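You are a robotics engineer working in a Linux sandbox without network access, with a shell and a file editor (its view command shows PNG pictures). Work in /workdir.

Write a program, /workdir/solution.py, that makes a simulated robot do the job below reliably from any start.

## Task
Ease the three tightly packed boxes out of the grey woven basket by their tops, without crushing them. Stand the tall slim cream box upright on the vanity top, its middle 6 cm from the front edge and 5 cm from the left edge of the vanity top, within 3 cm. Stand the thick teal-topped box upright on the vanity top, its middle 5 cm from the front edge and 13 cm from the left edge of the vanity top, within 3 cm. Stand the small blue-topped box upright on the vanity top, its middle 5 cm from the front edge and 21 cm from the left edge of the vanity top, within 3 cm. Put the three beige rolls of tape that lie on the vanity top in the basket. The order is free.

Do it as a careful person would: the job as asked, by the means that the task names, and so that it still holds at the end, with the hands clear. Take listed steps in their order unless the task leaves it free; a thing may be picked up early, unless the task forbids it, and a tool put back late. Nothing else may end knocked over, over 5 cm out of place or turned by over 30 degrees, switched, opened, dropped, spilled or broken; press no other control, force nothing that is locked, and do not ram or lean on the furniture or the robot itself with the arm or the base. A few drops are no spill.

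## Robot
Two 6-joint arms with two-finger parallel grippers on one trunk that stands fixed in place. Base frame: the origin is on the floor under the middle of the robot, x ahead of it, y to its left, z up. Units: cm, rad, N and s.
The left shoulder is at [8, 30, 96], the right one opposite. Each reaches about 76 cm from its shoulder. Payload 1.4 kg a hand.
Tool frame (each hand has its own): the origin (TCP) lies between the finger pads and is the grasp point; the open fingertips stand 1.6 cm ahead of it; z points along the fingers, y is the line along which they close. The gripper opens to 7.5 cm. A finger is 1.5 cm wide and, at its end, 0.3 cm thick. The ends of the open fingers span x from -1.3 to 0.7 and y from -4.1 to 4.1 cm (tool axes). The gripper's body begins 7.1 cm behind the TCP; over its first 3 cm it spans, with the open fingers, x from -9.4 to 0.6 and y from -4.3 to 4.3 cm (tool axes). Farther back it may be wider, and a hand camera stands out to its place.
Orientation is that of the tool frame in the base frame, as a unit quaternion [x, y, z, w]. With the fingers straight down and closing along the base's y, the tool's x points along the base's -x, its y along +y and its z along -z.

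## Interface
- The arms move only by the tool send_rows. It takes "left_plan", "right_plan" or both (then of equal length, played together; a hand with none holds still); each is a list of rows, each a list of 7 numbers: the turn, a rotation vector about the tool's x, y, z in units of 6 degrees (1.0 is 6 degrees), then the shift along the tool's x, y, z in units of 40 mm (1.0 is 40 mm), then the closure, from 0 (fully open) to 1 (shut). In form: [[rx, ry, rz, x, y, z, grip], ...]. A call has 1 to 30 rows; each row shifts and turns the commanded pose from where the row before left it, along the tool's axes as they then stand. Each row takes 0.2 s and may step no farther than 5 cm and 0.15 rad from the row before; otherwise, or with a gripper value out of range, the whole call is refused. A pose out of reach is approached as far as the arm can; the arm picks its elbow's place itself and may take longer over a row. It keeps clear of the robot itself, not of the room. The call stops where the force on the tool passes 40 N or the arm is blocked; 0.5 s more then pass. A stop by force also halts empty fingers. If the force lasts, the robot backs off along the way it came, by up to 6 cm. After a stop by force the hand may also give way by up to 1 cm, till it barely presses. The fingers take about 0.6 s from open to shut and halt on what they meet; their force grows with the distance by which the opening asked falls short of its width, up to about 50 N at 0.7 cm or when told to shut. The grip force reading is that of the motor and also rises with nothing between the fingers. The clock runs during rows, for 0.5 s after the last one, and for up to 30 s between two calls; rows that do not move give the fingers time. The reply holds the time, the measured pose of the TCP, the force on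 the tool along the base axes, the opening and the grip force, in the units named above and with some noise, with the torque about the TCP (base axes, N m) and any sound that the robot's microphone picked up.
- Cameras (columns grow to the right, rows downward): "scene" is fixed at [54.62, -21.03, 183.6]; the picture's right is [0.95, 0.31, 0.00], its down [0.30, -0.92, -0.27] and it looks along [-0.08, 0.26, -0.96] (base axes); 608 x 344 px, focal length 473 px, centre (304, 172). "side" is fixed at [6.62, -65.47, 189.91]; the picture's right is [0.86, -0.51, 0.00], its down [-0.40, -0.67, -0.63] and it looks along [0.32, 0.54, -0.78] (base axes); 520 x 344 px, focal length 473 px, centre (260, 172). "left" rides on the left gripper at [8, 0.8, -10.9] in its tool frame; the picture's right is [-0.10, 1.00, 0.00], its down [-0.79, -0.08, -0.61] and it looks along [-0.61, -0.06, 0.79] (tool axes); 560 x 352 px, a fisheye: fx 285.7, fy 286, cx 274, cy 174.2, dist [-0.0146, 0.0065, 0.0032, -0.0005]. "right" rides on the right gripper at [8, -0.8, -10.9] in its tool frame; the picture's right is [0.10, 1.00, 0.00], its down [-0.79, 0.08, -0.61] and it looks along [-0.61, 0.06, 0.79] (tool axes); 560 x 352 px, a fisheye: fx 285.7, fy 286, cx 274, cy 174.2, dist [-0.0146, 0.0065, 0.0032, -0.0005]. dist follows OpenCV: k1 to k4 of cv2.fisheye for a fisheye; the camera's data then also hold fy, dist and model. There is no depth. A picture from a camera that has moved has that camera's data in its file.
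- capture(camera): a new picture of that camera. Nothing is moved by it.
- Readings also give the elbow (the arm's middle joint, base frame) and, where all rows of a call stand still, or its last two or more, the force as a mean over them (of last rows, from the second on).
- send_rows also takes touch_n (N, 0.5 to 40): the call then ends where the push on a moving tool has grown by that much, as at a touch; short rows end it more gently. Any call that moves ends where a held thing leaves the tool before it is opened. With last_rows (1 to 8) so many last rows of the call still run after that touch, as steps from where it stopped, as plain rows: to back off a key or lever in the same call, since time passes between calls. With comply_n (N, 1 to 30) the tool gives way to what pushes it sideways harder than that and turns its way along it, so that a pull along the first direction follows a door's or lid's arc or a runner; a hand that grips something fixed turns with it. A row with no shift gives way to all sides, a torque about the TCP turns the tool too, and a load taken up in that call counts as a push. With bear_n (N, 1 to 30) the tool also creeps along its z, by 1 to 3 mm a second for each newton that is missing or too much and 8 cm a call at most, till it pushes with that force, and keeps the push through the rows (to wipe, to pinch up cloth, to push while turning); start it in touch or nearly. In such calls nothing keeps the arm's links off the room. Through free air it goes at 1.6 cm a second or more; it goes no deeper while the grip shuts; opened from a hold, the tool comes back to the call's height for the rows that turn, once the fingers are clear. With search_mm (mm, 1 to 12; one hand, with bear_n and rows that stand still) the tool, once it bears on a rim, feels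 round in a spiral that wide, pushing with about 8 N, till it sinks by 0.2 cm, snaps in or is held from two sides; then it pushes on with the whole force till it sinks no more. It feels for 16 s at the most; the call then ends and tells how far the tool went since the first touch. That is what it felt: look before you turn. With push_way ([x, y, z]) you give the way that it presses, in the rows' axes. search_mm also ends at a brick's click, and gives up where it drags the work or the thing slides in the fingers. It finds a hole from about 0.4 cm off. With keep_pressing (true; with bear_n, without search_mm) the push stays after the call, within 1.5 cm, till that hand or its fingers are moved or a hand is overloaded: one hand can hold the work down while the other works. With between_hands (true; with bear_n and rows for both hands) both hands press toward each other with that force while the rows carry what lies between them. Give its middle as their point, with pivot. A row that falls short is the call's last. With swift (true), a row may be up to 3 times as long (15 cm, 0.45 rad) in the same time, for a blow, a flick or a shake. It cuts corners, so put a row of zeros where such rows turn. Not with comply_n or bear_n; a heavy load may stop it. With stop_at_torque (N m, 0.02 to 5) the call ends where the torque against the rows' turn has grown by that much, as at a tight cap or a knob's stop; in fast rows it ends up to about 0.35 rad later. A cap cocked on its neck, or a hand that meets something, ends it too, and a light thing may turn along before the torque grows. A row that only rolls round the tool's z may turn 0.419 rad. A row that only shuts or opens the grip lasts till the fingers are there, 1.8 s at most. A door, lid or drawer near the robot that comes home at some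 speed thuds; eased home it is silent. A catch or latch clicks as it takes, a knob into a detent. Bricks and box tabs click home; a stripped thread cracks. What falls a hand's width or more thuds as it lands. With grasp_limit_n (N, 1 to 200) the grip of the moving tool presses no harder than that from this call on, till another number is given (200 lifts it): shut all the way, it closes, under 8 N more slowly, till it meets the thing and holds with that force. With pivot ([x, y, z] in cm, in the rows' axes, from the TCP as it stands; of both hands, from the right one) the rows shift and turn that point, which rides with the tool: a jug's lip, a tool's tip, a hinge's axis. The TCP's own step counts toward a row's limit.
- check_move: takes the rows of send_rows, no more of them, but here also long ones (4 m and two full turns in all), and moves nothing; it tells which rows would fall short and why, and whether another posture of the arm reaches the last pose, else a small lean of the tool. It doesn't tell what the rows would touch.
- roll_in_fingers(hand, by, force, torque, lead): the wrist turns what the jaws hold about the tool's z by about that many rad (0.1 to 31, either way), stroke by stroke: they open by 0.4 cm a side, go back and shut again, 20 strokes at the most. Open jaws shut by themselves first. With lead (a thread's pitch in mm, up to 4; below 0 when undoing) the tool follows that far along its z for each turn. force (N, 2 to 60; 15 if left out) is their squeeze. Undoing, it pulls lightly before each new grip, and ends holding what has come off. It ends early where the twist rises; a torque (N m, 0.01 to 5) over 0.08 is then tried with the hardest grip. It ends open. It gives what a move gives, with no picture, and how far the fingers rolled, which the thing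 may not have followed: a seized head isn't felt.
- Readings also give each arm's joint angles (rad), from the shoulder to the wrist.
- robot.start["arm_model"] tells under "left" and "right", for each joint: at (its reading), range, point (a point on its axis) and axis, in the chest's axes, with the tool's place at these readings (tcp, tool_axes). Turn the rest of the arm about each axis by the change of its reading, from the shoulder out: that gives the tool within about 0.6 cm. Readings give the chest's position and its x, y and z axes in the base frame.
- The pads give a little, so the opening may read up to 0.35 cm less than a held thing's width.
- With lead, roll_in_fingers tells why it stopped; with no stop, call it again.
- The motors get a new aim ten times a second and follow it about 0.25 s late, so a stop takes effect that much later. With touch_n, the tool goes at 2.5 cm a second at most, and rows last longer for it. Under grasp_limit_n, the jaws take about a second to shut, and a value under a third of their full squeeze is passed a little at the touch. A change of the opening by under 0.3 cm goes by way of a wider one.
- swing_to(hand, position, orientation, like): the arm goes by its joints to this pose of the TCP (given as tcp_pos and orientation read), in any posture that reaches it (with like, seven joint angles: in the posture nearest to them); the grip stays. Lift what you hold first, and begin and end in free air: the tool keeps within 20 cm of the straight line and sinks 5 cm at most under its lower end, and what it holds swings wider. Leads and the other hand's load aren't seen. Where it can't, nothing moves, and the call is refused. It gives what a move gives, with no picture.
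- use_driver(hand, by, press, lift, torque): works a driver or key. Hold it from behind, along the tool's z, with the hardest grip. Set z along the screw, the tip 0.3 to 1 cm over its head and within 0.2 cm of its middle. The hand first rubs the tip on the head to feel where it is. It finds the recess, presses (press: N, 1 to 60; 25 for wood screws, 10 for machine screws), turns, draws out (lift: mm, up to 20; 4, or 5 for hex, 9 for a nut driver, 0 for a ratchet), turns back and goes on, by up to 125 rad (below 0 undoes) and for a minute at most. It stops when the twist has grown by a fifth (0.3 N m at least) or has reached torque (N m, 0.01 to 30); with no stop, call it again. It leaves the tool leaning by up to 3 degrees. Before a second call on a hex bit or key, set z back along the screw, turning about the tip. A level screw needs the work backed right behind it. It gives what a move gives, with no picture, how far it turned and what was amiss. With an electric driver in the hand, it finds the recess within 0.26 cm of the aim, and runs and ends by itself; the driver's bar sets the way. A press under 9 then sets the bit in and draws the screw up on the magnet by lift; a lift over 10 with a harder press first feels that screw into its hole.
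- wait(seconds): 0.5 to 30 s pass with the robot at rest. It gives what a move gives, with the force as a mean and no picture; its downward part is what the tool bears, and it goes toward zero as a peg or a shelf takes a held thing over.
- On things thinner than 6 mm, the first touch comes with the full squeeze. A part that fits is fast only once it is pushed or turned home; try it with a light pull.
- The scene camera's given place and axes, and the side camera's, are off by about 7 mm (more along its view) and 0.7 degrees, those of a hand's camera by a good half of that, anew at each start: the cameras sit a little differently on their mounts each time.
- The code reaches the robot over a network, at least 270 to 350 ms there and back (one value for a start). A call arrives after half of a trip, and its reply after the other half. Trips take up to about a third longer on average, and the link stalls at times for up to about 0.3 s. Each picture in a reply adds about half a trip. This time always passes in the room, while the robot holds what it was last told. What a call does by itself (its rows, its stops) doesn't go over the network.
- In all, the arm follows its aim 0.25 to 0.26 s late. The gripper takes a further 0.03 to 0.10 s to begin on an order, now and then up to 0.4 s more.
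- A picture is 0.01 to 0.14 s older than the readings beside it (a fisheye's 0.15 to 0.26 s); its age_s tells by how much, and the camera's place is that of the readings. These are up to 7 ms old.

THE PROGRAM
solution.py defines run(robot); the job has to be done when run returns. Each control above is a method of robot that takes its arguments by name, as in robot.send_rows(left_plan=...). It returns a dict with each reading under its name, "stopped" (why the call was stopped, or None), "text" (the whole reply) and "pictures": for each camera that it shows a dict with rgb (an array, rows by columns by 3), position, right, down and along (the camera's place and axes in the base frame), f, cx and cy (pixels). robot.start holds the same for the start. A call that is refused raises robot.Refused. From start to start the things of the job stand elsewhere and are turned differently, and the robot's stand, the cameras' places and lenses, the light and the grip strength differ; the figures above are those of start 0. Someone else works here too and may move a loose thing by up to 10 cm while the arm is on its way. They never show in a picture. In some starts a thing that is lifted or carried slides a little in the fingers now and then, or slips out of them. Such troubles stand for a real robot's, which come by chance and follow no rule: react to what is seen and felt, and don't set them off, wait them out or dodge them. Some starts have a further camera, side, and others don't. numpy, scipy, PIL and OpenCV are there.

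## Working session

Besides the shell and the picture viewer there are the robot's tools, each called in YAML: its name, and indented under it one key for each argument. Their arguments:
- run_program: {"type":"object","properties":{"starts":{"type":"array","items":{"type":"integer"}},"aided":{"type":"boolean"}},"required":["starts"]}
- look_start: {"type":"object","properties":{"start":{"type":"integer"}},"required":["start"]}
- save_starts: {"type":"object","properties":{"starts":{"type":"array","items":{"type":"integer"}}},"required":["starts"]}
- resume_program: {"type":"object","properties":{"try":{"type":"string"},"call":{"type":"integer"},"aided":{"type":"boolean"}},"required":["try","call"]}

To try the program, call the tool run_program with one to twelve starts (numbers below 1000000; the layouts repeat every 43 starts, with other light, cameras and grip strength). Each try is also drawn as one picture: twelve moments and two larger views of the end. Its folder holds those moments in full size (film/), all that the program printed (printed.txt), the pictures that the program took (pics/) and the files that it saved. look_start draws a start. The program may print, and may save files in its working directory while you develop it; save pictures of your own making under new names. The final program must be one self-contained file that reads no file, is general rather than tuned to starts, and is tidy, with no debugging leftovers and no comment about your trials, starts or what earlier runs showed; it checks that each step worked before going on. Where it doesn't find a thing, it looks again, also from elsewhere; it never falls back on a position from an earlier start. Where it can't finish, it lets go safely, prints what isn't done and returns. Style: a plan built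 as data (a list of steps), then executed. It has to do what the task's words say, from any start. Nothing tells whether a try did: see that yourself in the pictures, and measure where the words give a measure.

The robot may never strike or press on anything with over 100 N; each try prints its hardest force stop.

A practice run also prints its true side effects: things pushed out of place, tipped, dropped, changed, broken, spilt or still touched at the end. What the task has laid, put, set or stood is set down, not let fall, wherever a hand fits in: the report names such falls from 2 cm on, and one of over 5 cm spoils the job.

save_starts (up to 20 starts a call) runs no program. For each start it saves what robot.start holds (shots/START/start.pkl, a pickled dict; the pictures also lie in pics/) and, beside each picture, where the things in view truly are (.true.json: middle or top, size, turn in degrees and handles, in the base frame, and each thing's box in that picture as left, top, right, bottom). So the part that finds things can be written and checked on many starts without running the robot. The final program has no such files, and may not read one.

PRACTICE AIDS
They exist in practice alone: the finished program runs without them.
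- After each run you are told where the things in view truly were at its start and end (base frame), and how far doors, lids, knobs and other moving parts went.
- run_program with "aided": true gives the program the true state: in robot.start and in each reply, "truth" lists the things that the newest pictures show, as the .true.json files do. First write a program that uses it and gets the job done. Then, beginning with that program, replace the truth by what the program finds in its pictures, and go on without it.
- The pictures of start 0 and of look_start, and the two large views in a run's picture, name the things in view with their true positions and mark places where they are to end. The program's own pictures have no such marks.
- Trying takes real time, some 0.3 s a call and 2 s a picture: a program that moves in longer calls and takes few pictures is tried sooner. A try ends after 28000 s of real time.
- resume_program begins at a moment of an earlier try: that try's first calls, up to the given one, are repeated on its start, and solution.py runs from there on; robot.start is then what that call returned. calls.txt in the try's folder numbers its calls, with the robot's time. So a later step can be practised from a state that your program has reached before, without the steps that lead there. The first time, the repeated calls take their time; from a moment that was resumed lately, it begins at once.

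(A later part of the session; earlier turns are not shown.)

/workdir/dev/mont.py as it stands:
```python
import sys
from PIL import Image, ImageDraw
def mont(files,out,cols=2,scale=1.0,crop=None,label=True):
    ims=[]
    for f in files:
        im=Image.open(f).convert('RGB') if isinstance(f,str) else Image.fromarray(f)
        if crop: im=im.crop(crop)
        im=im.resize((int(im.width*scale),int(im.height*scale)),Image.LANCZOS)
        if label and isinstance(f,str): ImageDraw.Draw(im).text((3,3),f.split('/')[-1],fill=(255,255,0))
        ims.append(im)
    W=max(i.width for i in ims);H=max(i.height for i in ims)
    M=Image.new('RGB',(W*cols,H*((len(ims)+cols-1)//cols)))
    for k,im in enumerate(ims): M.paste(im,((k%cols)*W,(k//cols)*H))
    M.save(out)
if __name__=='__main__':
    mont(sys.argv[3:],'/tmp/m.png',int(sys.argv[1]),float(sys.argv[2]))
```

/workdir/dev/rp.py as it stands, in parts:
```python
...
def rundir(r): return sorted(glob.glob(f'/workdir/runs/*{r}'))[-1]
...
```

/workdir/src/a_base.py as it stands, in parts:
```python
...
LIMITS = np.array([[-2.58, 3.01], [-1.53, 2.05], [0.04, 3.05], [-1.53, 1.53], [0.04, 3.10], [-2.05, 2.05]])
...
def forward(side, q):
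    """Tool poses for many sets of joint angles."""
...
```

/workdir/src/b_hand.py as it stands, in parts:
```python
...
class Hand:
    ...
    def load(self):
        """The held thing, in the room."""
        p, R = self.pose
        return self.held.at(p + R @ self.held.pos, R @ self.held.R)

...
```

```bash
cd /workdir && cat src/z_dev.py; cat lg lg2 mk.sh dev/ed.py; cat /tmp/t10.py; ./lg 024_start108 | head -90
```

```text
# ======== development logging ========
import pickle, copy, time, traceback
NAMES={'scent refill box':'cream','cotton buds box':'teal','gauze box':'blue','woven basket':'basket'}
def dev_things(truth):
    out=[];k=0
    for x in truth:
        n=NAMES.get(x['name'])
        if n=='basket': out.append(Thing(n,'basket',BASKET,x['centre'],np.radians(x['yaw']+90)))
        elif n: out.append(Thing(n,'box',BOXES[n],x['centre'],np.radians(x['yaw'])))
        elif 'tape roll' in x['name']: k+=1; out.append(Thing(f'roll {k}','roll',ROLL,x['centre']))
    return out
LOG=[]; LAST={}; OUT=[]
def say(*a): OUT.append(' '.join(str(x) for x in a))
def fmt(v,n=1): return '['+' '.join(f'{x:.{n}f}' for x in v)+']'
class Spy:
    def __init__(s,r): s.r=r; s.t=0; s.truth=r.start.get('truth'); s.job=None; s.note(r.start)
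    def __getattr__(s,n): return getattr(s.r,n)
    def note(s,d):
        s.t=d.get('time_s',s.t)
        s.q=None
        if 'heard' in d.get('text',''): say('   HEARD',s.t,d['text'][d['text'].index('heard'):][:60].split('\n')[0])
        if d.get('truth') and d.get('pictures'):
            s.truth=d['truth']
            for x in d['truth']:
                n=NAMES.get(x['name'])
                if 'tape roll' in x['name']:
                    rs=[k for k in LAST if k.startswith('r')]; c=np.array(x['centre'])
                    near=[k for k in rs if np.linalg.norm(LAST[k][0]-c)<0.3]
                    if not near: LAST[f'r{len(LAST)}']=(c,0,0); s.t and say('      ~roll',x['centre'],x['tilt'])
                elif n:
                    now=(np.array(x['centre']),x['yaw'],x['tilt'])
                    if n in LAST and (np.linalg.norm(LAST[n][0]-now[0])>.25 or abs(LAST[n][1]-now[1])>2 or abs(LAST[n][2]-now[2])>1): say('      ~'+n,x['centre'],x['yaw'],x['tilt']); LAST[n]=now
                    LAST.setdefault(n,now)
    def send_rows(s,**k):
        d=s.r.send_rows(**k); s.note(d)
        if d['stopped']: say('   STOP',s.t,d['stopped'][:120])
        return d
    def capture(s,camera):
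        d=s.r.capture(camera=camera); s.note(d); j=s.job; h=j.hand
        LOG.append(dict(cam=camera,cams=dict(j.cameras),q=s.q,pic=d['pictures'][camera],truth=d.get('truth'),t=s.t,step=getattr(j,'dev_step',None),
            hand=copy.deepcopy(dict(side=h.side,error=h.error,sightings=h.sightings,mount=h.mount,reading=h.reading,gap=h.gap,elbow=h.elbow,held=h.held and h.held.__dict__)),
            world=j.world and (j.world.front,j.world.left,copy.deepcopy([t.__dict__ for t in j.world.things.values()]))))
        return d
def wrap(cls,name,post=None,pre=None):
    f=getattr(cls,name)
    def g(self,*a,**k):
        pre and pre(self,*a,**k); t=time.process_time()
        try: r=f(self,*a,**k)
        except Trouble as e: say('   TROUBLE in',name,e); raise
        post and post(self,r,time.process_time()-t,*a,**k); return r
    setattr(cls,name,g)
def _init(j,r,t,robot): robot.job=j
wrap(Job,'__init__',_init)
def wrapf(name,post):
    f=globals()[name]
    def g(*a,**k):
        t=time.process_time()
        try: r=f(*a,**k)
        except Trouble as e: say('   TROUBLE in',name,e); raise
        post(r,time.process_time()-t,*a,**k); return r
    globals()[name]=g
JOB=[]
def off(th):
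    j=JOB[0]; c=[x for x in dev_things(j.robot.truth or []) if x.kind==th.kind and (x.kind=='roll' or x.name==th.name)]
    return min((th.pos-x.pos for x in c),key=np.linalg.norm)-getattr(j,'dev_shift',0) if c else None
def _reg(r,t,h,view,things,*a,**k):
    j=JOB[0]; s=''
    for th in things:
        if th.name in r:
            e=off(th); s+=f' {th.name[0]+th.name[-1]}:{r[th.name]:.2f}'+(fmt(e[:2]) if e is not None and np.abs(e[:2]).max()>.45 else '')
    say(f'  look#{len(LOG)-1} t{j.robot.t:.0f} at',fmt(h.pose[0]),'err',fmt(h.error[:3]),fmt(np.degrees(h.error[3:])),s)
wrapf('register',_reg)
def _load(r,t,h,view,*a):
    e=off(h.load); tilt=np.degrees(np.arctan2(h.load.R[0,2],h.load.R[2,2]))
    say(f'    load {r:.2f} depth {h.load.top-(h.pose[0]+h.pose[1]@TIP)[2]:.1f} tilt {tilt:.0f}','' if e is None else 'off'+fmt(e),f'{t:.1f}s')
wrapf('register_load',_load)
def _surv(j,r,t):
    tr=j.robot.start.get('truth')
    if tr:
        j.robot.truth=tr; j.dev_shift=off(j.world['basket']); v=[x for x in tr if 'vanity' in x['name']][0]['top']
        say('  survey shift',fmt(j.dev_shift),'F,L off',fmt(np.array([j.world.front-v[0]+14,j.world.left-v[1]-11.5])-j.dev_shift[:2]),list(j.cameras),list(j.missing),f'{t:.0f}s')
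wrap(Job,'survey',_surv,lambda j:JOB.append(j))
def _step(n):
    def f(j,*a,**k): j.dev_step=(n,*a[:1]); say('==',n,*a[:1],f't{j.robot.t:.0f}')
    return f
for _n in ('stand_box','stow_roll','recover','overview','put_down','use'): wrap(Job,_n,pre=_step(_n))
wrapf('plan_box',lambda r,t,*a:say('  plan_box',r,f'{t:.1f}s'))
wrapf('plan_roll',lambda r,t,h,w,roll,tr:say('  plan_roll',h.side,roll.name,fmt(roll.pos),round(float(r[0]),2),r[1]))
wrapf('plan_drop',lambda r,t,h,w,hd,e:say('  plan_drop',h.side,fmt(r[0][0]-w['basket'].pos*[1,1,0]),'az %.0f tilt %.0f'%(np.degrees(np.arctan2(r[0][1][1,2],r[0][1][0,2])),np.degrees(np.arccos(-r[0][1][2,2])))))
wrapf('is_gone',lambda r,t,views,th,o:r and say('    GONE',th.name,f'#{len(LOG)-1}',len(views)))
wrapf('seek',lambda r,t,views,g,*a:(r[0]>.3 or g[0].kind!='roll') and say('    seek',g[0].name,f'{r[0]:.2f}',fmt(r[1][0].pos),f'{np.degrees(r[1][0].yaw):.0f}'))
for _n in ('seek_basket','seek_vanity'): wrapf(_n,lambda r,t,*a,n=_n:say('   ',n,f"{r[0]:.2f}"))
wrapf('find_mount',lambda r,t,v,side:say('    find_mount',side,fmt(r[0],2)))
wrapf('route',lambda r,t,h,w,g:t>1.5 and say('    route slow',f'{t:.1f}s',len(r)))
for _n in ('first_bearing','bring_in_line'): wrapf(_n,lambda r,t,*a,n=_n:say('   ',n,f"{r:.2f}"))
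wrap(Job,'take',lambda j,r,t,*a,**k:say('  take',a[0],'gap',j.hand.gap))
def _refine(r,t,view,things):
    s=''
    for th in things:
        if th.name in r:
            e=off(th); s+=f' {th.name[0]+th.name[-1]}:{r[th.name]:.2f}'+(fmt(e[:2]) if e is not None and np.abs(e[:2]).max()>.45 else '')
    say(f'  look#{len(LOG)-1} fixed',s)
wrapf('refine',_refine)
MOVES=[]
def _pre(h,*a,**k): h.dev_q0=inverse(h.side,*stack([h.reading]))[0][0]
def _move(h,r,t,*a,**k):
    MOVES.append(dict(side=h.side,q0=h.dev_q0,goal=h.joints(*stack([a[-1]]))[0][0],cmd=inverse(h.side,*stack([h.command]))[0][0],end=inverse(h.side,*stack([h.reading]))[0][0],held=h.held and h.held.name,k=k,left=r,n=len(a),play=h.play,sag=h.sag))
    if np.linalg.norm(r)>1.2 or DEV_ALL: say('    move',fmt(a[-1][0]),'left',fmt(r,2),'gap',h.gap,k)
DEV_ALL=False
wrap(Hand,'move',_move,_pre)
_run=run
def run(robot):
    spy=Spy(robot)
    try: _run(spy)
    except Exception: say(traceback.format_exc()); print(traceback.format_exc()[-900:])
    finally:
        say('end t',spy.t); pickle.dump(MOVES,open('moves.pkl','wb')); pickle.dump(LOG,open('log.pkl','wb')); open('log.txt','w').write('\n'.join(OUT)+'\n')
#!/bin/sh
# brief log: only troubles and notable lines
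for r in "$@"; do d=$(ls -d /workdir/runs/*$r | tail -1); echo "#### $d"; grep -v -E "^  look|plan_roll|plan_drop|^    load 0\.[4-9].*tilt -?[0-3] |^    (find_mount|first_bearing|bring_in_line|seek_)" $d/log.txt | cut -c1-150; done
#!/bin/sh
# very brief log: only troubles
for d in /workdir/runs/$1_start*; do echo "## $d $(grep survey $d/log.txt | cut -c3-70) $(tail -1 $d/log.txt)"; grep -E "TROUBLE|STOP|GONE|Traceback|Error|recover|^    seek [^r]" $d/log.txt | cut -c1-150 | head -${2:-14}; done
#!/bin/sh
cd /workdir/src; if [ "$1" = final ]; then cat a_*.py b_*.py c_*.py d_*.py e_*.py > ../solution.py; else cat a_*.py b_*.py c_*.py d_*.py e_*.py z_dev.py > ../solution.py; fi; python -c "
import ast;ast.parse(open('/workdir/solution.py').read())"
def sub(f,a,b):
    f='/workdir/'+f; s=open(f).read(); assert s.count(a)==1,(f,s.count(a),a); open(f,'w').write(s.replace(a,b))
def span(f,a,z,b):
    f='/workdir/'+f; s=open(f).read(); assert s.count(a)==1,(f,s.count(a),a); i=s.index(a); j=s.index(z,i+1) if z else len(s); open(f,'w').write(s[:i]+b+s[j:])
A,B,C,D,E,Z=['src/'+x for x in 'a_base.py b_hand.py c_see.py d_find.py e_job.py z_dev.py'.split()]
import sys; sys.path.insert(0,'/workdir/dev')
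from rp import *
import time
def head(hand, world, p, R, gap, held):
    balls = loaded_balls(hand, gap, held)
    cell, corner = 0.15, np.array([world.front - 25, world.left - 60])
    floor = np.dstack([np.moveaxis(np.indices((450, 450)), 0, -1) * cell + corner, np.zeros((450, 450))])
    sink = np.full(len(p), np.inf)
    for radius in np.unique(balls[:, 3]):
        heights = np.where(floor[..., 0] > world.front - 1 - radius, TOP + 1.0, 0.0)
        heights[floor[..., 1] > world.left - 2 - radius] = 200
        for thing in world:
            margin = MARGIN[thing.kind] + 0.25
            over = thing.distance(floor + thing.pos[2] * UP) < margin + radius
            heights[over] = np.maximum(heights[over], thing.top + margin)
        for a in range(0,len(p),4000):
            points = p[a:a+4000, None] + balls[balls[:, 3] == radius, :3] @ R[a:a+4000].transpose(0, 2, 1)
            i, j = np.moveaxis(np.rint((points[..., :2] - corner) / cell).astype(int).clip(0, 449), -1, 0)
            sink[a:a+4000] = np.minimum(sink[a:a+4000], (points[..., 2] - radius - heights[i, j]).min(1))
    return sink
def world_at(F,L):
    ts=[model('cream').at([F+6.4,L-6.1,94.1],about(2,.1)),model('teal').at([F+5,L-13.2,92.4]),model('blue').at([F+4.7,L-20.9,89.9]),model('basket').at([F+15.2,L-17.3,89.4])]
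    return World(vanity_at(F,L),ts)
for F in (47,52,57):
  for L in (20,25,30):
    w=world_at(F,L); out=[]
    for side in ('left','right'):
        h=Hand.__new__(Hand); h.side=side; h.error=np.array([0,0,-1.,0,0,0])
        g=roll_grasp(model('roll 1').at([0,0,85.8]),0,60); h.held=model('roll 1').at((np.array([0,0,85.8])-g[0])@g[1],g[1].T)
        for rolls in ((0,),(-30,-15,0,15,30)):
            spots = w['basket'].place(lattice((1.7, 0.85), (2.4, 1.2), (0, 1)))
            ch=np.array([(a,b,c) for a in range(-30,61,5) for b in range(30,86,4) for c in rolls])
            R=np.array([aim(a,b)@about(2,np.radians(c)) for a,b,c in ch])
            n=len(spots); spots,R,ch=np.repeat(spots,len(R),0),np.tile(R,(n,1,1)),np.tile(ch,(n,1))
            p=spots-R@h.held.pos; near=h.reaches(p+4*UP,R,.2); p,R,ch,spots=p[near],R[near],ch[near],spots[near]
            if not len(p): out.append('   none'); continue
            s=head(h,w,p,R,5.9,h.held); p=p-s[:,None]*UP; ok=h.reaches(p,R,.5)&h.reaches(p+np.maximum(2,7+s)[:,None]*UP,R,.5)
            if not ok.any(): out.append('   none'); continue
            s[~ok]=-99; i=s.argmax(); out.append(f'{89.4-s[i]-86.2:5.1f} {ch[i]}')
    print(F,L,' | '.join(f'{o:22s}' for o in out))
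#### /workdir/runs/024_start108
    seek roll 1 0.73 [50.8 -2.0 85.8] 0
    seek roll 2 0.71 [56.6 -1.0 85.8] 0
    seek roll 3 0.71 [50.8 -9.8 85.8] 0
  survey shift [1.1 1.7 0.0] F,L off [-0.0 0.1] ['scene', 'side'] [] 7s
== stand_box cream t13
== use left t13
  plan_box (69, 1.5, 2.4) 0.6s
  take cream gap 2.92
      ~cream [62.0, 6.3, 100.1] 0.0 1
      ~cream [61.9, 6.2, 102.6] 0.0 1
      ~cream [61.9, 6.3, 103.6] 0.0 0
   TROUBLE in stand_box the cream does not clear the rim
== recover t46
== put_down t48
   TROUBLE in route there is no free way
      ~cream [62.3, 6.3, 94.5] 0.0 1
== overview t88
== stand_box cream t94
== use left t94
  plan_box (69, 0.5, 2.4) 0.7s
  take cream gap 2.92
      ~cream [62.1, 6.2, 99.9] 0.0 1
      ~cream [62.0, 6.3, 104.6] 0.0 0
      ~cream [53.6, 19.8, 97.3] 5.0 10
      ~teal [63.0, 14.2, 92.8] -31.0 0
      ~blue [59.3, 7.8, 90.3] -27.0 0
      ~basket [61.5, 11.4, 89.4] -119.0 0
    load 0.70 depth 3.4 tilt -8 off[0.1 -0.2 -0.2] 0.2s
    GONE teal #29 1
    GONE teal #30 2
    GONE blue #30 2
    GONE basket #30 2
    seek teal 0.53 [63.8 15.6 92.8] -27
      ~cream [52.8, 19.5, 96.9] 5.0 1
      ~cream [53.0, 19.3, 95.5] 5.0 1
      ~cream [53.3, 19.4, 94.1] 5.0 1
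== stand_box teal t153
== use left t153
   TROUBLE in stand_box the place for the teal is taken
== recover t153
== overview t157
== stand_box teal t162
== use left t162
   TROUBLE in stand_box the place for the teal is taken
== recover t162
== overview t168
== stand_box teal t172
== use left t172
   TROUBLE in stand_box the place for the teal is taken
== recover t172
== overview t178
== stand_box blue t182
== use left t182
  plan_box (51, 0.5, 1.1) 1.0s
  take blue gap 2.27
      ~blue [59.3, 7.8, 96.6] -27.0 1
      ~blue [59.2, 7.9, 100.9] -27.0 1
      ~blue [51.5, 4.3, 92.6] -1.0 1
      ~blue [51.6, 4.5, 91.2] -1.0 0
      ~blue [51.8, 4.4, 89.9] -1.0 0
== stow_roll t240
   TROUBLE in stow_roll a box is still in the basket
== recover t240
== overview t244
== stow_roll t248
   TROUBLE in stow_roll a box is still in the basket
== recover t248
== overview t254
== stow_roll t258
   TROUBLE in stow_roll a box is still in the basket
== recover t258
== overview t263
== stow_roll t267
   TROUBLE in stow_roll a box is still in the basket
== recover t267
== overview t272
== stow_roll t276
   TROUBLE in stow_roll a box is still in the basket
== recover t276
== overview t282
== stow_roll t286
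   TROUBLE in stow_roll a box is still in the basket
== recover t286
== overview t291
== stow_roll t295
   TROUBLE in stow_roll a box is still in the basket
== recover t295
== overview t300
== stow_roll t304
```

```bash
cd /workdir && grep -n "" runs/024_start108/log.txt | sed -n 1,90p | cut -c1-200; cat dev/rp.py
```

```text
1:    seek_basket 0.48
2:    seek roll 1 0.73 [50.8 -2.0 85.8] 0
3:    seek roll 2 0.71 [56.6 -1.0 85.8] 0
4:    seek roll 3 0.71 [50.8 -9.8 85.8] 0
5:    find_mount left [8.51 0.47 -10.84]
6:    first_bearing 0.66
7:  look#1 t13 at [38.6 6.4 105.7] err [0.2 0.2 0.8] [-4.3 -2.2 0.9]  tl:0.62[1.0 1.6] cm:0.72[1.0 1.5] be:0.63[1.0 1.6] bt:0.59[1.0 1.6] r1:0.71[1.1 1.5] r2:0.64[1.1 1.6] r3:0.69[1.2 1.5]
8:    bring_in_line 0.61
9:    bring_in_line 0.69
10:    seek_vanity 0.71
11:  look#3 fixed  tl:0.53[1.0 1.6] cm:0.51[1.0 1.6] be:0.39[1.0 1.6] bt:0.28[1.0 1.6] r1:0.63[1.1 1.5] r2:0.64[1.1 1.6] r3:0.63[1.1 1.5]
12:  look#3 fixed  tl:0.53[1.0 1.6] cm:0.64[1.0 1.6] be:0.63[1.0 1.6] bt:0.44[1.1 1.7] r1:0.66[1.1 1.5] r2:0.71[1.1 1.6] r3:0.65[1.1 1.5]
13:  survey shift [1.1 1.7 0.0] F,L off [-0.0 0.1] ['scene', 'side'] [] 7s
14:== stand_box cream t13
15:== use left t13
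16:  look#4 fixed  tl:0.54 cm:0.49 be:0.40 bt:0.29 r1:0.64 r2:0.64 r3:0.63
17:  plan_box (69, 1.5, 2.4) 0.6s
18:  look#5 fixed  cm:0.40 be:0.40 bt:0.27 r1:0.65 r2:0.64 r3:0.63
19:  look#6 t22 at [58.2 8.5 108.3] err [0.2 0.8 1.4] [-3.4 -2.9 0.8]  tl:0.66 cm:0.53
20:  look#7 t25 at [61.0 7.8 104.7] err [-0.1 0.9 1.4] [-3.2 -4.4 0.7]  tl:0.81 cm:0.70 be:0.43
21:  look#8 t27 at [61.4 7.7 104.5] err [-0.1 0.9 1.4] [-3.0 -5.2 0.8]  tl:0.80 cm:0.67 be:0.45
22:  look#9 t30 at [63.8 7.9 102.5] err [0.0 1.2 1.4] [-3.2 -4.2 0.7]  tl:0.80 cm:0.69 be:0.60
23:  look#10 t33 at [63.8 7.8 102.5] err [0.1 1.3 1.4] [-3.1 -4.0 0.6]  tl:0.80 cm:0.74 be:0.62
24:  take cream gap 2.92
25:      ~cream [62.0, 6.3, 100.1] 0.0 1
26:    load 0.76 depth 2.6 tilt 1 off[0.2 -0.1 0.3] 0.2s
27:  look#11 t40 at [63.6 7.6 108.1] err [-0.1 1.0 1.2] [-3.2 -4.1 0.7]  tl:0.73
28:      ~cream [61.9, 6.2, 102.6] 0.0 1
29:    load 0.77 depth 2.7 tilt 2 off[0.2 -0.1 0.3] 0.2s
30:  look#12 t43 at [63.8 7.7 110.7] err [-0.1 1.0 1.2] [-3.2 -4.1 0.7] 
31:    load 0.74 depth 2.7 tilt 3 off[0.1 -0.3 0.2] 0.2s
32:  look#13 t45 at [63.6 7.7 110.5] err [-0.1 1.0 1.2] [-3.2 -4.1 0.7] 
33:      ~cream [61.9, 6.3, 103.6] 0.0 0
34:    load 0.73 depth 2.6 tilt 1 off[0.3 -0.2 0.1] 0.2s
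35:  look#14 t46 at [63.7 7.8 111.5] err [-0.1 1.0 1.2] [-3.2 -4.1 0.7] 
36:   TROUBLE in stand_box the cream does not clear the rim
37:== recover t46
38:== put_down t48
39:   TROUBLE in route there is no free way
40:      ~cream [62.3, 6.3, 94.5] 0.0 1
41:    load 0.85 depth 2.6 tilt -0 off[0.2 -0.4 0.1] 0.2s
42:  look#15 t83 at [63.9 7.7 102.5] err [0.0 1.1 1.4] [-3.2 -4.2 0.7]  tl:0.80 be:0.64
43:== overview t88
44:  look#17 fixed  be:0.41 bt:0.24 r1:0.64 r2:0.64 r3:0.63 cm:0.37
45:  look#17 fixed  tl:0.51 be:0.63 bt:0.44 r1:0.66 r2:0.71 r3:0.64 cm:0.63
46:  look#18 t94 at [37.1 6.2 107.0] err [0.3 0.1 0.7] [-4.3 -2.0 0.9]  tl:0.65 be:0.62 bt:0.54 r1:0.70 r2:0.62 r3:0.68 cm:0.73
47:  look#20 fixed  tl:0.54 be:0.38 bt:0.30 r1:0.64 r2:0.64 r3:0.64 cm:0.51
48:  look#20 fixed  tl:0.56 be:0.62 bt:0.44 r1:0.67 r2:0.71 r3:0.65 cm:0.67
49:== stand_box cream t94
50:== use left t94
51:  look#21 fixed  tl:0.55 be:0.39 bt:0.31 r1:0.65 r2:0.64 r3:0.63 cm:0.51
52:  plan_box (69, 0.5, 2.4) 0.7s
53:  look#22 fixed  be:0.38 bt:0.25 r1:0.65 r2:0.63 r3:0.63 cm:0.45
54:  look#23 t104 at [57.2 7.4 107.9] err [0.0 0.9 1.4] [-3.4 -3.2 0.5]  tl:0.70 cm:0.51
55:  look#24 t109 at [60.2 7.9 104.6] err [-0.2 1.0 1.3] [-3.2 -4.4 0.5]  tl:0.82 be:0.52 cm:0.66
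56:  look#25 t114 at [62.8 7.8 102.3] err [-0.1 1.1 1.2] [-3.1 -3.9 0.6]  tl:0.76 be:0.60 cm:0.75
57:  take cream gap 2.92
58:      ~cream [62.1, 6.2, 99.9] 0.0 1
59:    load 0.81 depth 2.9 tilt 1 off[0.1 -0.1 0.1] 0.2s
60:  look#26 t121 at [62.7 7.7 107.6] err [-0.0 1.1 1.2] [-3.2 -4.1 0.6]  tl:0.74
61:      ~cream [62.0, 6.3, 104.6] 0.0 0
62:    load 0.78 depth 2.8 tilt -0 off[0.2 -0.2 0.0] 0.2s
63:  look#27 t124 at [62.6 7.8 112.2] err [-0.0 1.1 1.2] [-3.2 -4.1 0.6] 
64:      ~cream [53.6, 19.8, 97.3] 5.0 10
65:      ~teal [63.0, 14.2, 92.8] -31.0 0
66:      ~blue [59.3, 7.8, 90.3] -27.0 0
67:      ~basket [61.5, 11.4, 89.4] -119.0 0
68:    load 0.70 depth 3.4 tilt -8 off[0.1 -0.2 -0.2] 0.2s
69:  look#28 t132 at [52.9 21.0 104.7] err [-0.0 1.0 1.3] [-3.3 -3.9 0.7]  tl:0.00[-1.0 -3.8] be:0.00[2.8 -4.6] bt:0.00[0.8 -4.0]
70:    GONE teal #29 1
71:    GONE teal #30 2
72:    GONE blue #30 2
73:    GONE basket #30 2
74:    seek teal 0.53 [63.8 15.6 92.8] -27
75:  look#30 fixed  tl:0.66 be:0.51 bt:0.36 r1:0.64 r2:0.64 r3:0.63
76:  look#30 fixed  tl:0.60 be:0.55 bt:0.43 r1:0.66 r2:0.70 r3:0.65
77:      ~cream [52.8, 19.5, 96.9] 5.0 1
78:    load 0.81 depth 2.9 tilt 0 off[-0.1 -0.2 -0.0] 0.2s
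79:  look#31 t137 at [53.2 20.8 104.6] err [0.1 0.9 1.3] [-3.1 -4.3 0.9]  tl:0.72 be:0.65 bt:0.54
80:  look#32 fixed  tl:0.65 be:0.51 bt:0.35 r1:0.65 r2:0.64 r3:0.63
81:      ~cream [53.0, 19.3, 95.5] 5.0 1
82:    load 0.82 depth 2.9 tilt -1 off[0.1 -0.2 0.0] 0.2s
83:  look#33 t140 at [53.3 20.8 103.2] err [0.1 1.0 1.3] [-3.1 -4.2 0.9]  tl:0.76 be:0.63 bt:0.51
84:      ~cream [53.3, 19.4, 94.1] 5.0 1
85:    load 0.82 depth 3.0 tilt -1 off[0.1 -0.3 0.1] 0.2s
86:  look#34 t149 at [53.6 20.9 101.9] err [0.1 1.2 1.4] [-3.0 -4.0 0.7]  tl:0.79 be:0.67 bt:0.49 r2:0.49
87:  look#35 t153 at [49.8 20.5 105.4] err [0.2 1.0 1.3] [-3.2 -4.1 0.7]  tl:0.75 be:0.70 bt:0.55 cm:0.54
88:== stand_box teal t153
89:== use left t153
90:  look#36 fixed  tl:0.70 be:0.51 bt:0.34 r1:0.64 r2:0.64 r3:0.64 cm:0.49
import sys,glob,os; sys.path[:0]=['/workdir','/workdir/dev']
from solution import *
import solution as S
from mont import mont
S.JOB.append(type('J',(),dict(robot=type('R',(),dict(truth=[],t=0))))())
np.set_printoptions(precision=2,suppress=True,linewidth=170)
def rundir(r): return sorted(glob.glob(f'/workdir/runs/*{r}'))[-1]
def getlog(r): return pickle.load(open(rundir(r)+'/log.pkl','rb'))
def mk(d):
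    t=Thing.__new__(Thing); t.__dict__.update(copy.deepcopy(d)); return t
def state(e,side='left'):
    h=Hand.__new__(Hand); h.side=e['cam'] if e['cam'] in SIGN else side; h.__dict__.update(copy.deepcopy(e['hand'])); h.held=h.held and mk(h.held)
    if isinstance(h.sightings,int): h.sightings=[]; h.__dict__.pop('usual_error',0)
    w=e['world'] and World(vanity_at(*e['world'][:2]),[mk(d) for d in e['world'][2]])
    return h,w
def overlay(v,things,sc=2,flip=True,extra=None):
    im=cv2.resize(v.rgb,None,fx=sc,fy=sc,interpolation=cv2.INTER_CUBIC); im=(255*(im/255.)**.75).astype(np.uint8)
    for t in things:
        P,T=v.visible(t,things)[:2]
        if len(P):
            uv,n=v.edges(t.place(P),T@t.R.T); m=v.match(uv,n)
            for (u,w),x in zip(uv,m): cv2.circle(im,(int((u+.5)*sc),int((w+.5)*sc)),1 if sc>1 else 0,(0,255,0) if x>.3 else (255,0,0),-1)
    return np.ascontiguousarray(im[::-1,::-1]) if flip else im
def after(Lg,k,sc=1.5):
    e=Lg[k]; h,w=state(e); v=View(e['pic'])
    if e['cam'] not in SIGN:
        v.pose=e.get('cams',{}).get(e['cam']) or v.pose
        if hasattr(h,'elbow'): mask_arm(v,h)
        return overlay(v,[*w] if w else [],sc,False)
    mask_hand(v,h); h.held and register_load(h,v,w); v.pose=camera_pose(h); r=register(h,v,[*w],[w.vanity]); return overlay(v,list(w.things.values())+([h.load] if h.held else []),sc)
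if __name__=='__main__':
    Lg=getlog(sys.argv[1]); ks=[int(a) for a in sys.argv[2:]]
    mont([after(Lg,k,1.5 if len(ks)<=4 else 1) for k in ks],'/tmp/m.png',2 if len(ks)<=4 else 3)
import json
def shot(s):
    d=pickle.load(open(f'/workdir/shots/{s}/start.pkl','rb'))
    t=json.load(open(f'/workdir/shots/{s}/pics/000_scene.true.json'))['things']
    v=[x for x in t if 'vanity' in x['name']][0]['top']
    return d,t,v[0]-14,v[1]+11.5
def truecam(v,things):
    P,T=room_edges(v,things); n=v.edges(P,T)[1]; g=np.c_[lattice((4,.2),(4,.2)),np.zeros(41*41)]
    x=np.r_[g[v.match(v.pixels(P-g[:,None]),n).mean(1).argmax()],0,0,0]
    x,_=v.fit(lambda x:v.edges(P,T,nudged(v.pose,x)),x,[1,1,1.5,.012,.012,.012],(3,2,2,1.5),1.0); v.pose=nudged(v.pose,x); return x
```

View /workdir/runs/024_start108/film.png

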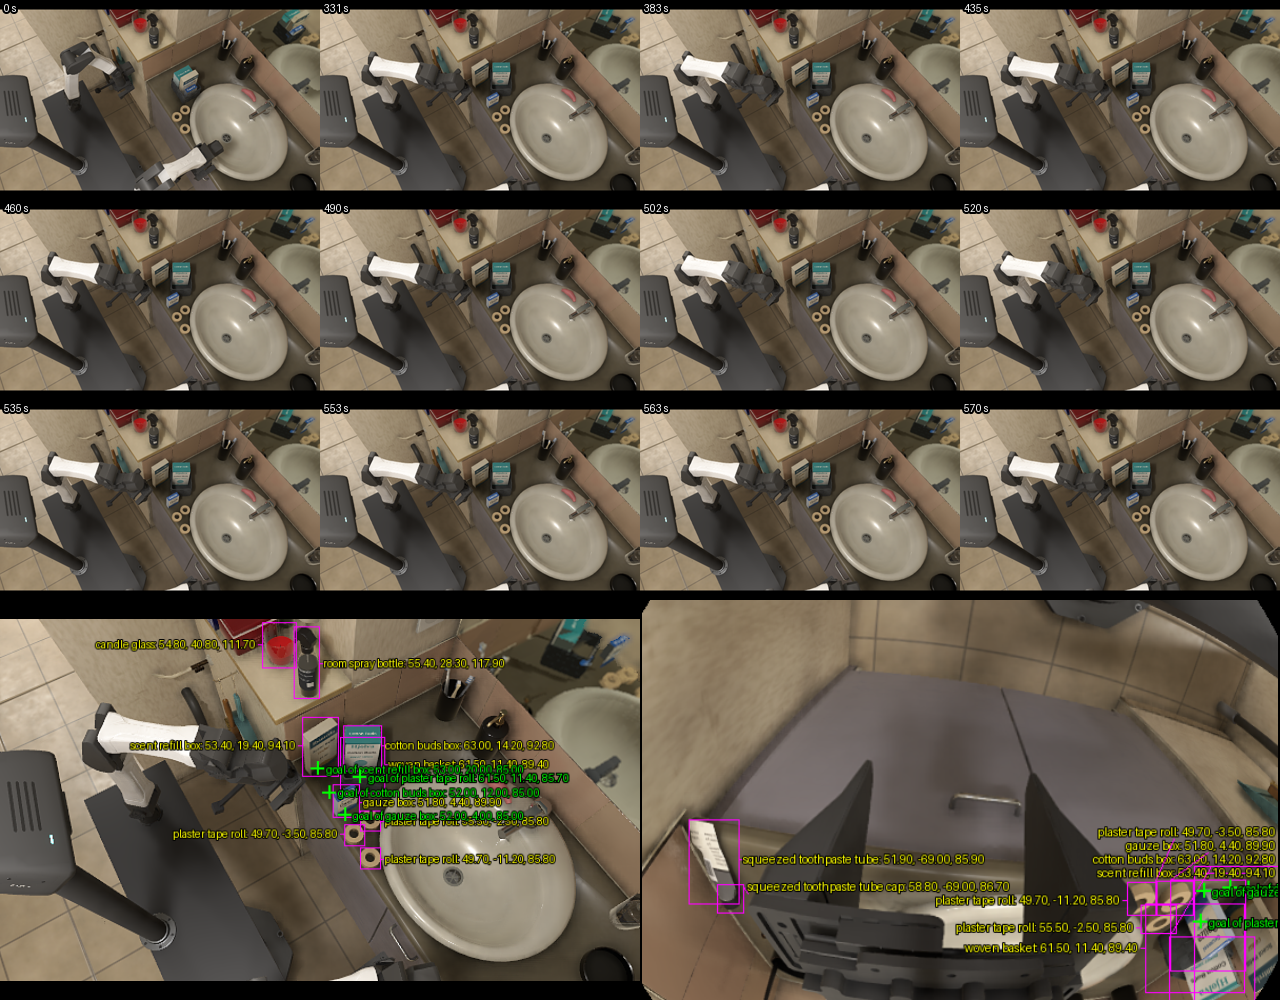

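```bash
cd /workdir && cat > /tmp/t20.py <<'EOF'
import sys; sys.path.insert(0,'/workdir/dev')
from rp import *
M=pickle.load(open(rundir('024_start108')+'/moves.pkl','rb'))
for i,m in enumerate(M):
    if m['held']=='cream':
        p0=forward('left',m['q0'][None])[0][0]; pe=forward('left',m['end'][None])[0][0]
        print(i,p0,pe,m['end'],m['left'],m['k'],m['n'],m['sag'])
print(LIMITS.T)
EOF
python /tmp/t20.py; grep -n "" runs/024_start108/calls.txt | sed -n 60,100p | cut -c1-200
```

```text
10 [ 63.75   6.51 101.14] [ 63.67   6.64 101.75] [0.5  0.71 1.08 0.3  2.05 0.19] [ 0.08 -0.13  0.69] {'speed': 0.8} 1 [ 0.   -0.   -0.01 -0.    0.   -0.  ]
11 [ 63.67   6.64 101.75] [ 63.67   6.56 106.86] [0.5  0.75 0.81 0.52 2.05 0.18] [ 0.08 -0.05  0.29] {'speed': 0.8} 1 [ 0.   -0.01  0.   -0.01  0.   -0.  ]
12 [ 63.67   6.56 106.86] [ 63.83   6.7  109.51] [0.49 0.83 0.56 0.7  2.04 0.18] [0.04 0.04 0.55] {'speed': 0.8} 1 [ 0.   -0.01 -0.   -0.01  0.   -0.  ]
13 [ 63.83   6.7  109.51] [ 63.69   6.62 109.31] [0.5  0.8  0.61 0.66 2.05 0.18] [0.18 0.12 0.7 ] {'speed': 0.8} 1 [ 0.   -0.   -0.02 -0.01  0.   -0.  ]
14 [ 63.69   6.62 109.31] [ 63.74   6.76 110.33] [0.49 0.83 0.53 0.71 2.05 0.18] [ 0.13 -0.02 -0.32] {'speed': 0.8} 1 [ 0.   -0.01 -0.01 -0.02  0.   -0.  ]
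15 [ 63.74   6.76 110.38] [ 63.62   6.8  109.98] [0.49 0.78 0.64 0.64 2.05 0.18] [ 0.12 -0.04 -0.2 ] {'speed': 0.4, 'free': False} 1 [ 0.   -0.01 -0.01 -0.02  0.   -0.  ]
16 [ 63.62   6.8  109.98] [ 63.68   6.84 109.77] [0.49 0.77 0.67 0.62 2.05 0.18] [ 0.06 -0.08 -0.39] {'speed': 0.4, 'free': False} 1 [ 0.   -0.01 -0.01 -0.02  0.   -0.  ]
17 [ 63.68   6.84 109.77] [ 63.61   6.76 109.03] [0.5  0.76 0.71 0.59 2.05 0.18] [ 0.13  0.   -0.05] {'speed': 0.4, 'free': False} 1 [ 0.   -0.01 -0.01 -0.02  0.   -0.  ]
18 [ 63.61   6.76 109.03] [ 63.7    6.8  108.37] [0.5  0.75 0.75 0.57 2.05 0.18] [ 0.04 -0.04  0.21] {'speed': 0.4, 'free': False} 1 [ 0.   -0.01 -0.01 -0.02  0.   -0.  ]
19 [ 63.7    6.8  108.37] [ 63.71   6.76 108.  ] [0.5  0.75 0.77 0.55 2.05 0.18] [0.03 0.   0.18] {'speed': 0.4, 'free': False} 1 [ 0.   -0.01 -0.01 -0.02  0.   -0.  ]
20 [ 63.71   6.76 108.  ] [ 63.76   6.8  107.38] [0.49 0.75 0.79 0.54 2.05 0.18] [-0.02 -0.04  0.4 ] {'speed': 0.4, 'free': False} 1 [ 0.   -0.01 -0.01 -0.02  0.   -0.  ]
21 [ 63.76   6.8  107.38] [ 63.71   6.67 106.95] [0.5  0.73 0.84 0.5  2.05 0.18] [0.03 0.09 0.43] {'speed': 0.4, 'free': False} 1 [ 0.   -0.01 -0.01 -0.02  0.   -0.  ]
22 [ 63.71   6.67 106.95] [ 63.77   6.71 106.47] [0.5  0.73 0.86 0.48 2.05 0.18] [-0.03  0.05  0.51] {'speed': 0.4, 'free': False} 1 [ 0.   -0.01 -0.01 -0.02  0.   -0.  ]
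23 [ 63.77   6.71 106.47] [ 63.83   6.82 106.28] [0.49 0.73 0.88 0.46 2.05 0.18] [-0.09 -0.06  0.3 ] {'speed': 0.4, 'free': False} 1 [ 0.   -0.01 -0.01 -0.02  0.   -0.  ]
24 [ 63.83   6.82 106.28] [ 63.69   6.6  105.8 ] [0.5  0.72 0.92 0.44 2.05 0.18] [0.05 0.16 0.38] {'speed': 0.4, 'free': False} 1 [ 0.   -0.01 -0.01 -0.02  0.   -0.  ]
25 [ 63.69   6.6  105.8 ] [ 63.79   6.82 105.19] [0.49 0.71 0.95 0.41 2.05 0.18] [-0.05 -0.06  0.59] {'speed': 0.4, 'free': False} 1 [ 0.   -0.01 -0.01 -0.02  0.   -0.  ]
26 [ 63.79   6.82 105.19] [ 63.69   6.62 104.93] [0.5  0.71 0.96 0.4  2.05 0.18] [0.05 0.14 0.45] {'speed': 0.4, 'free': False} 1 [ 0.   -0.01 -0.01 -0.02  0.   -0.  ]
27 [ 63.69   6.62 104.93] [ 63.68   6.71 104.55] [0.5  0.7  0.99 0.38 2.05 0.18] [0.06 0.05 0.43] {'speed': 0.4, 'free': False} 1 [ 0.   -0.01 -0.01 -0.02  0.   -0.  ]
28 [ 63.68   6.71 104.55] [ 63.67   6.81 104.05] [0.5  0.7  1.01 0.36 2.05 0.18] [ 0.07 -0.05  0.53] {'speed': 0.4, 'free': False} 1 [ 0.   -0.01 -0.01 -0.02  0.   -0.  ]
29 [ 63.67   6.81 104.05] [ 63.64   6.73 103.79] [0.5  0.7  1.03 0.35 2.05 0.18] [0.1  0.03 0.39] {'speed': 0.4, 'free': False} 1 [ 0.   -0.01 -0.01 -0.02  0.   -0.  ]
30 [ 63.64   6.73 103.79] [ 63.74   6.85 103.38] [0.49 0.7  1.05 0.33 2.05 0.18] [ 0.   -0.09  0.4 ] {'speed': 0.4, 'free': False} 1 [ 0.   -0.01 -0.01 -0.02  0.   -0.  ]
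31 [ 63.74   6.85 103.38] [ 63.66   6.69 103.09] [0.5  0.7  1.06 0.31 2.05 0.18] [0.08 0.07 0.29] {'speed': 0.4, 'free': False} 1 [ 0.   -0.01 -0.01 -0.02  0.   -0.  ]
32 [ 63.66   6.69 103.09] [ 63.72   6.84 102.6 ] [0.49 0.69 1.08 0.29 2.05 0.18] [ 0.02 -0.08  0.38] {'speed': 0.4, 'free': False} 1 [ 0.   -0.01 -0.01 -0.02  0.   -0.  ]
33 [ 63.72   6.84 102.6 ] [ 63.69   6.7  102.17] [0.5  0.69 1.1  0.28 2.05 0.18] [0.05 0.06 0.41] {'speed': 0.4, 'free': False} 1 [ 0.   -0.01 -0.01 -0.02  0.   -0.  ]
34 [ 63.69   6.7  102.17] [ 63.72   6.76 102.15] [0.49 0.69 1.1  0.27 2.05 0.18] [0.02 0.   0.03] {'speed': 0.4, 'free': False} 1 [ 0.   -0.01 -0.01 -0.02  0.   -0.  ]
35 [ 63.72   6.76 102.15] [ 63.66   6.86 101.46] [0.49 0.69 1.13 0.24 2.05 0.18] [ 0.08 -0.1   0.32] {'speed': 0.4, 'free': False} 1 [ 0.   -0.01 -0.01 -0.02  0.   -0.  ]
36 [ 63.66   6.86 101.46] [ 63.72   6.78 101.19] [0.49 0.69 1.14 0.23 2.05 0.18] [ 0.02 -0.02  0.19] {'speed': 0.4, 'free': False} 1 [ 0.   -0.01 -0.01 -0.02  0.   -0.  ]
37 [ 63.72   6.78 101.19] [ 63.86   6.71 101.1 ] [0.49 0.69 1.16 0.2  2.05 0.18] [-0.12  0.05 -0.12] {'speed': 0.4, 'free': False} 1 [ 0.   -0.01 -0.01 -0.02  0.   -0.  ]
38 [ 63.86   6.71 101.1 ] [ 63.89   6.69 101.11] [0.5  0.69 1.16 0.2  2.05 0.18] [-0.15  0.07 -0.53] {'speed': 0.4, 'free': False} 1 [ 0.   -0.01 -0.01 -0.02  0.   -0.  ]
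39 [ 63.89   6.69 101.11] [ 63.99   6.66 101.11] [0.49 0.69 1.17 0.19 2.05 0.18] [-0.25  0.1  -0.93] {'speed': 0.4, 'free': False} 1 [ 0.   -0.01 -0.01 -0.02  0.   -0.  ]
40 [ 63.99   6.66 101.11] [ 63.88   6.59 101.14] [0.5  0.69 1.16 0.19 2.05 0.18] [ 0.11  0.07 -0.03] {'free': False} 1 [ 0.  0. -0. -0.  0. -0.]
49 [ 62.79   6.7  100.87] [ 62.61   6.86 101.06] [0.5  0.66 1.18 0.26 2.05 0.19] [ 0.18 -0.16  1.11] {'speed': 0.8} 1 [-0.    0.   -0.01  0.    0.    0.  ]
50 [ 62.61   6.86 101.06] [ 62.71   6.63 106.34] [0.51 0.69 0.92 0.48 2.05 0.19] [0.08 0.07 0.12] {'speed': 0.8} 1 [-0.   -0.   -0.01 -0.01  0.    0.  ]
51 [ 62.71   6.63 106.34] [ 62.66   6.72 110.96] [0.5  0.79 0.56 0.73 2.05 0.19] [0.09 0.03 0.08] {'speed': 0.8} 1 [-0.   -0.   -0.01 -0.01  0.    0.  ]
52 [ 62.66   6.72 110.96] [ 51.71   6.08 109.9 ] [0.65 0.3  1.36 0.47 2.18 0.27] [-0.08 -0.03  0.93] {'speed': 1.2} 2 [-0.   -0.   -0.02  0.    0.    0.  ]
53 [ 51.71   6.08 109.9 ] [ 52.89  20.01 103.36] [0.34 0.11 1.86 0.12 1.99 0.14] [ 0.3  -0.18 -0.  ] {'speed': 1.2} 2 [-0.   -0.   -0.01 -0.01  0.    0.  ]
54 [ 52.89  20.01 103.36] [ 53.04  19.89 103.28] [0.32 0.2  1.64 0.41 1.94 0.19] [ 0.07 -0.07  0.26] {'speed': 1.2} 1 [ 0.   -0.   -0.01 -0.02  0.    0.  ]
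55 [ 53.04  19.89 103.28] [ 53.2   19.78 101.91] [0.32 0.2  1.69 0.35 1.93 0.2 ] [-0.2   0.1  -0.43] {'speed': 1.2} 1 [ 0.   -0.   -0.01 -0.02  0.    0.  ]
56 [ 53.2   19.78 101.91] [ 53.13  19.82 101.33] [0.32 0.21 1.7  0.34 1.94 0.21] [-0.07 -0.   -0.02] {'speed': 0.4, 'free': False} 1 [ 0.   -0.   -0.01 -0.02  0.    0.  ]
57 [ 53.13  19.82 101.33] [ 53.31  19.8  101.21] [0.31 0.21 1.71 0.33 1.92 0.2 ] [-0.25  0.02 -0.3 ] {'speed': 0.4, 'free': False} 1 [ 0.   -0.   -0.01 -0.02  0.    0.  ]
58 [ 53.31  19.8  101.21] [ 53.3   19.74 100.78] [0.32 0.22 1.72 0.31 1.93 0.2 ] [-0.24  0.08 -0.27] {'speed': 0.4, 'free': False} 1 [ 0.   -0.   -0.01 -0.02  0.    0.  ]
59 [ 53.3   19.74 100.78] [ 53.32  19.77 100.54] [0.32 0.21 1.73 0.29 1.93 0.2 ] [-0.26  0.05 -0.43] {'speed': 0.4, 'free': False} 1 [ 0.   -0.   -0.01 -0.02  0.    0.  ]
60 [ 53.32  19.77 100.54] [ 53.52  19.66 100.48] [0.32 0.22 1.74 0.27 1.94 0.2 ] [-0.46  0.16 -0.77] {'speed': 0.4, 'free': False} 1 [ 0.   -0.   -0.01 -0.02  0.    0.  ]
61 [ 53.52  19.66 100.48] [ 53.52  19.7  100.5 ] [0.32 0.22 1.74 0.27 1.94 0.2 ] [ 0.   -0.04 -0.02] {'free': False} 1 [-0.    0.   -0.01  0.    0.    0.  ]
[[-2.58 -1.53  0.04 -1.53  0.04 -2.05]
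 [ 3.01  2.05  3.05  1.53  3.1   2.05]]
60:60 83.4 s send_rows
61:61 83.8 s capture
62:62 86.0 s send_rows
63:63 88.1 s send_rows
64:64 88.4 s capture
65:65 88.9 s capture
66:66 92.5 s send_rows
67:67 93.9 s send_rows
68:68 94.3 s capture
69:69 95.3 s capture
70:70 95.9 s capture
71:71 96.9 s capture
72:72 100.6 s send_rows
73:73 104.2 s send_rows
74:74 104.5 s capture
75:75 105.2 s capture
76:76 108.1 s send_rows
77:77 109.1 s send_rows
78:78 109.5 s capture
79:79 111.6 s send_rows
80:80 112.7 s send_rows
81:81 113.7 s send_rows
82:82 114.1 s capture
83:83 117.2 s send_rows
84:84 118.4 s send_rows
85:85 120.7 s send_rows
86:86 121.0 s capture
87:87 123.5 s send_rows
88:88 123.9 s capture
89:89 127.4 s send_rows
90:90 131.8 s send_rows
91:91 132.1 s capture
92:92 133.2 s capture
93:93 133.7 s capture
94:94 137.2 s send_rows
95:95 137.6 s capture
96:96 138.6 s capture
97:97 140.2 s send_rows
98:98 140.5 s capture
99:99 142.4 s send_rows
100:100 143.6 s send_rows
```

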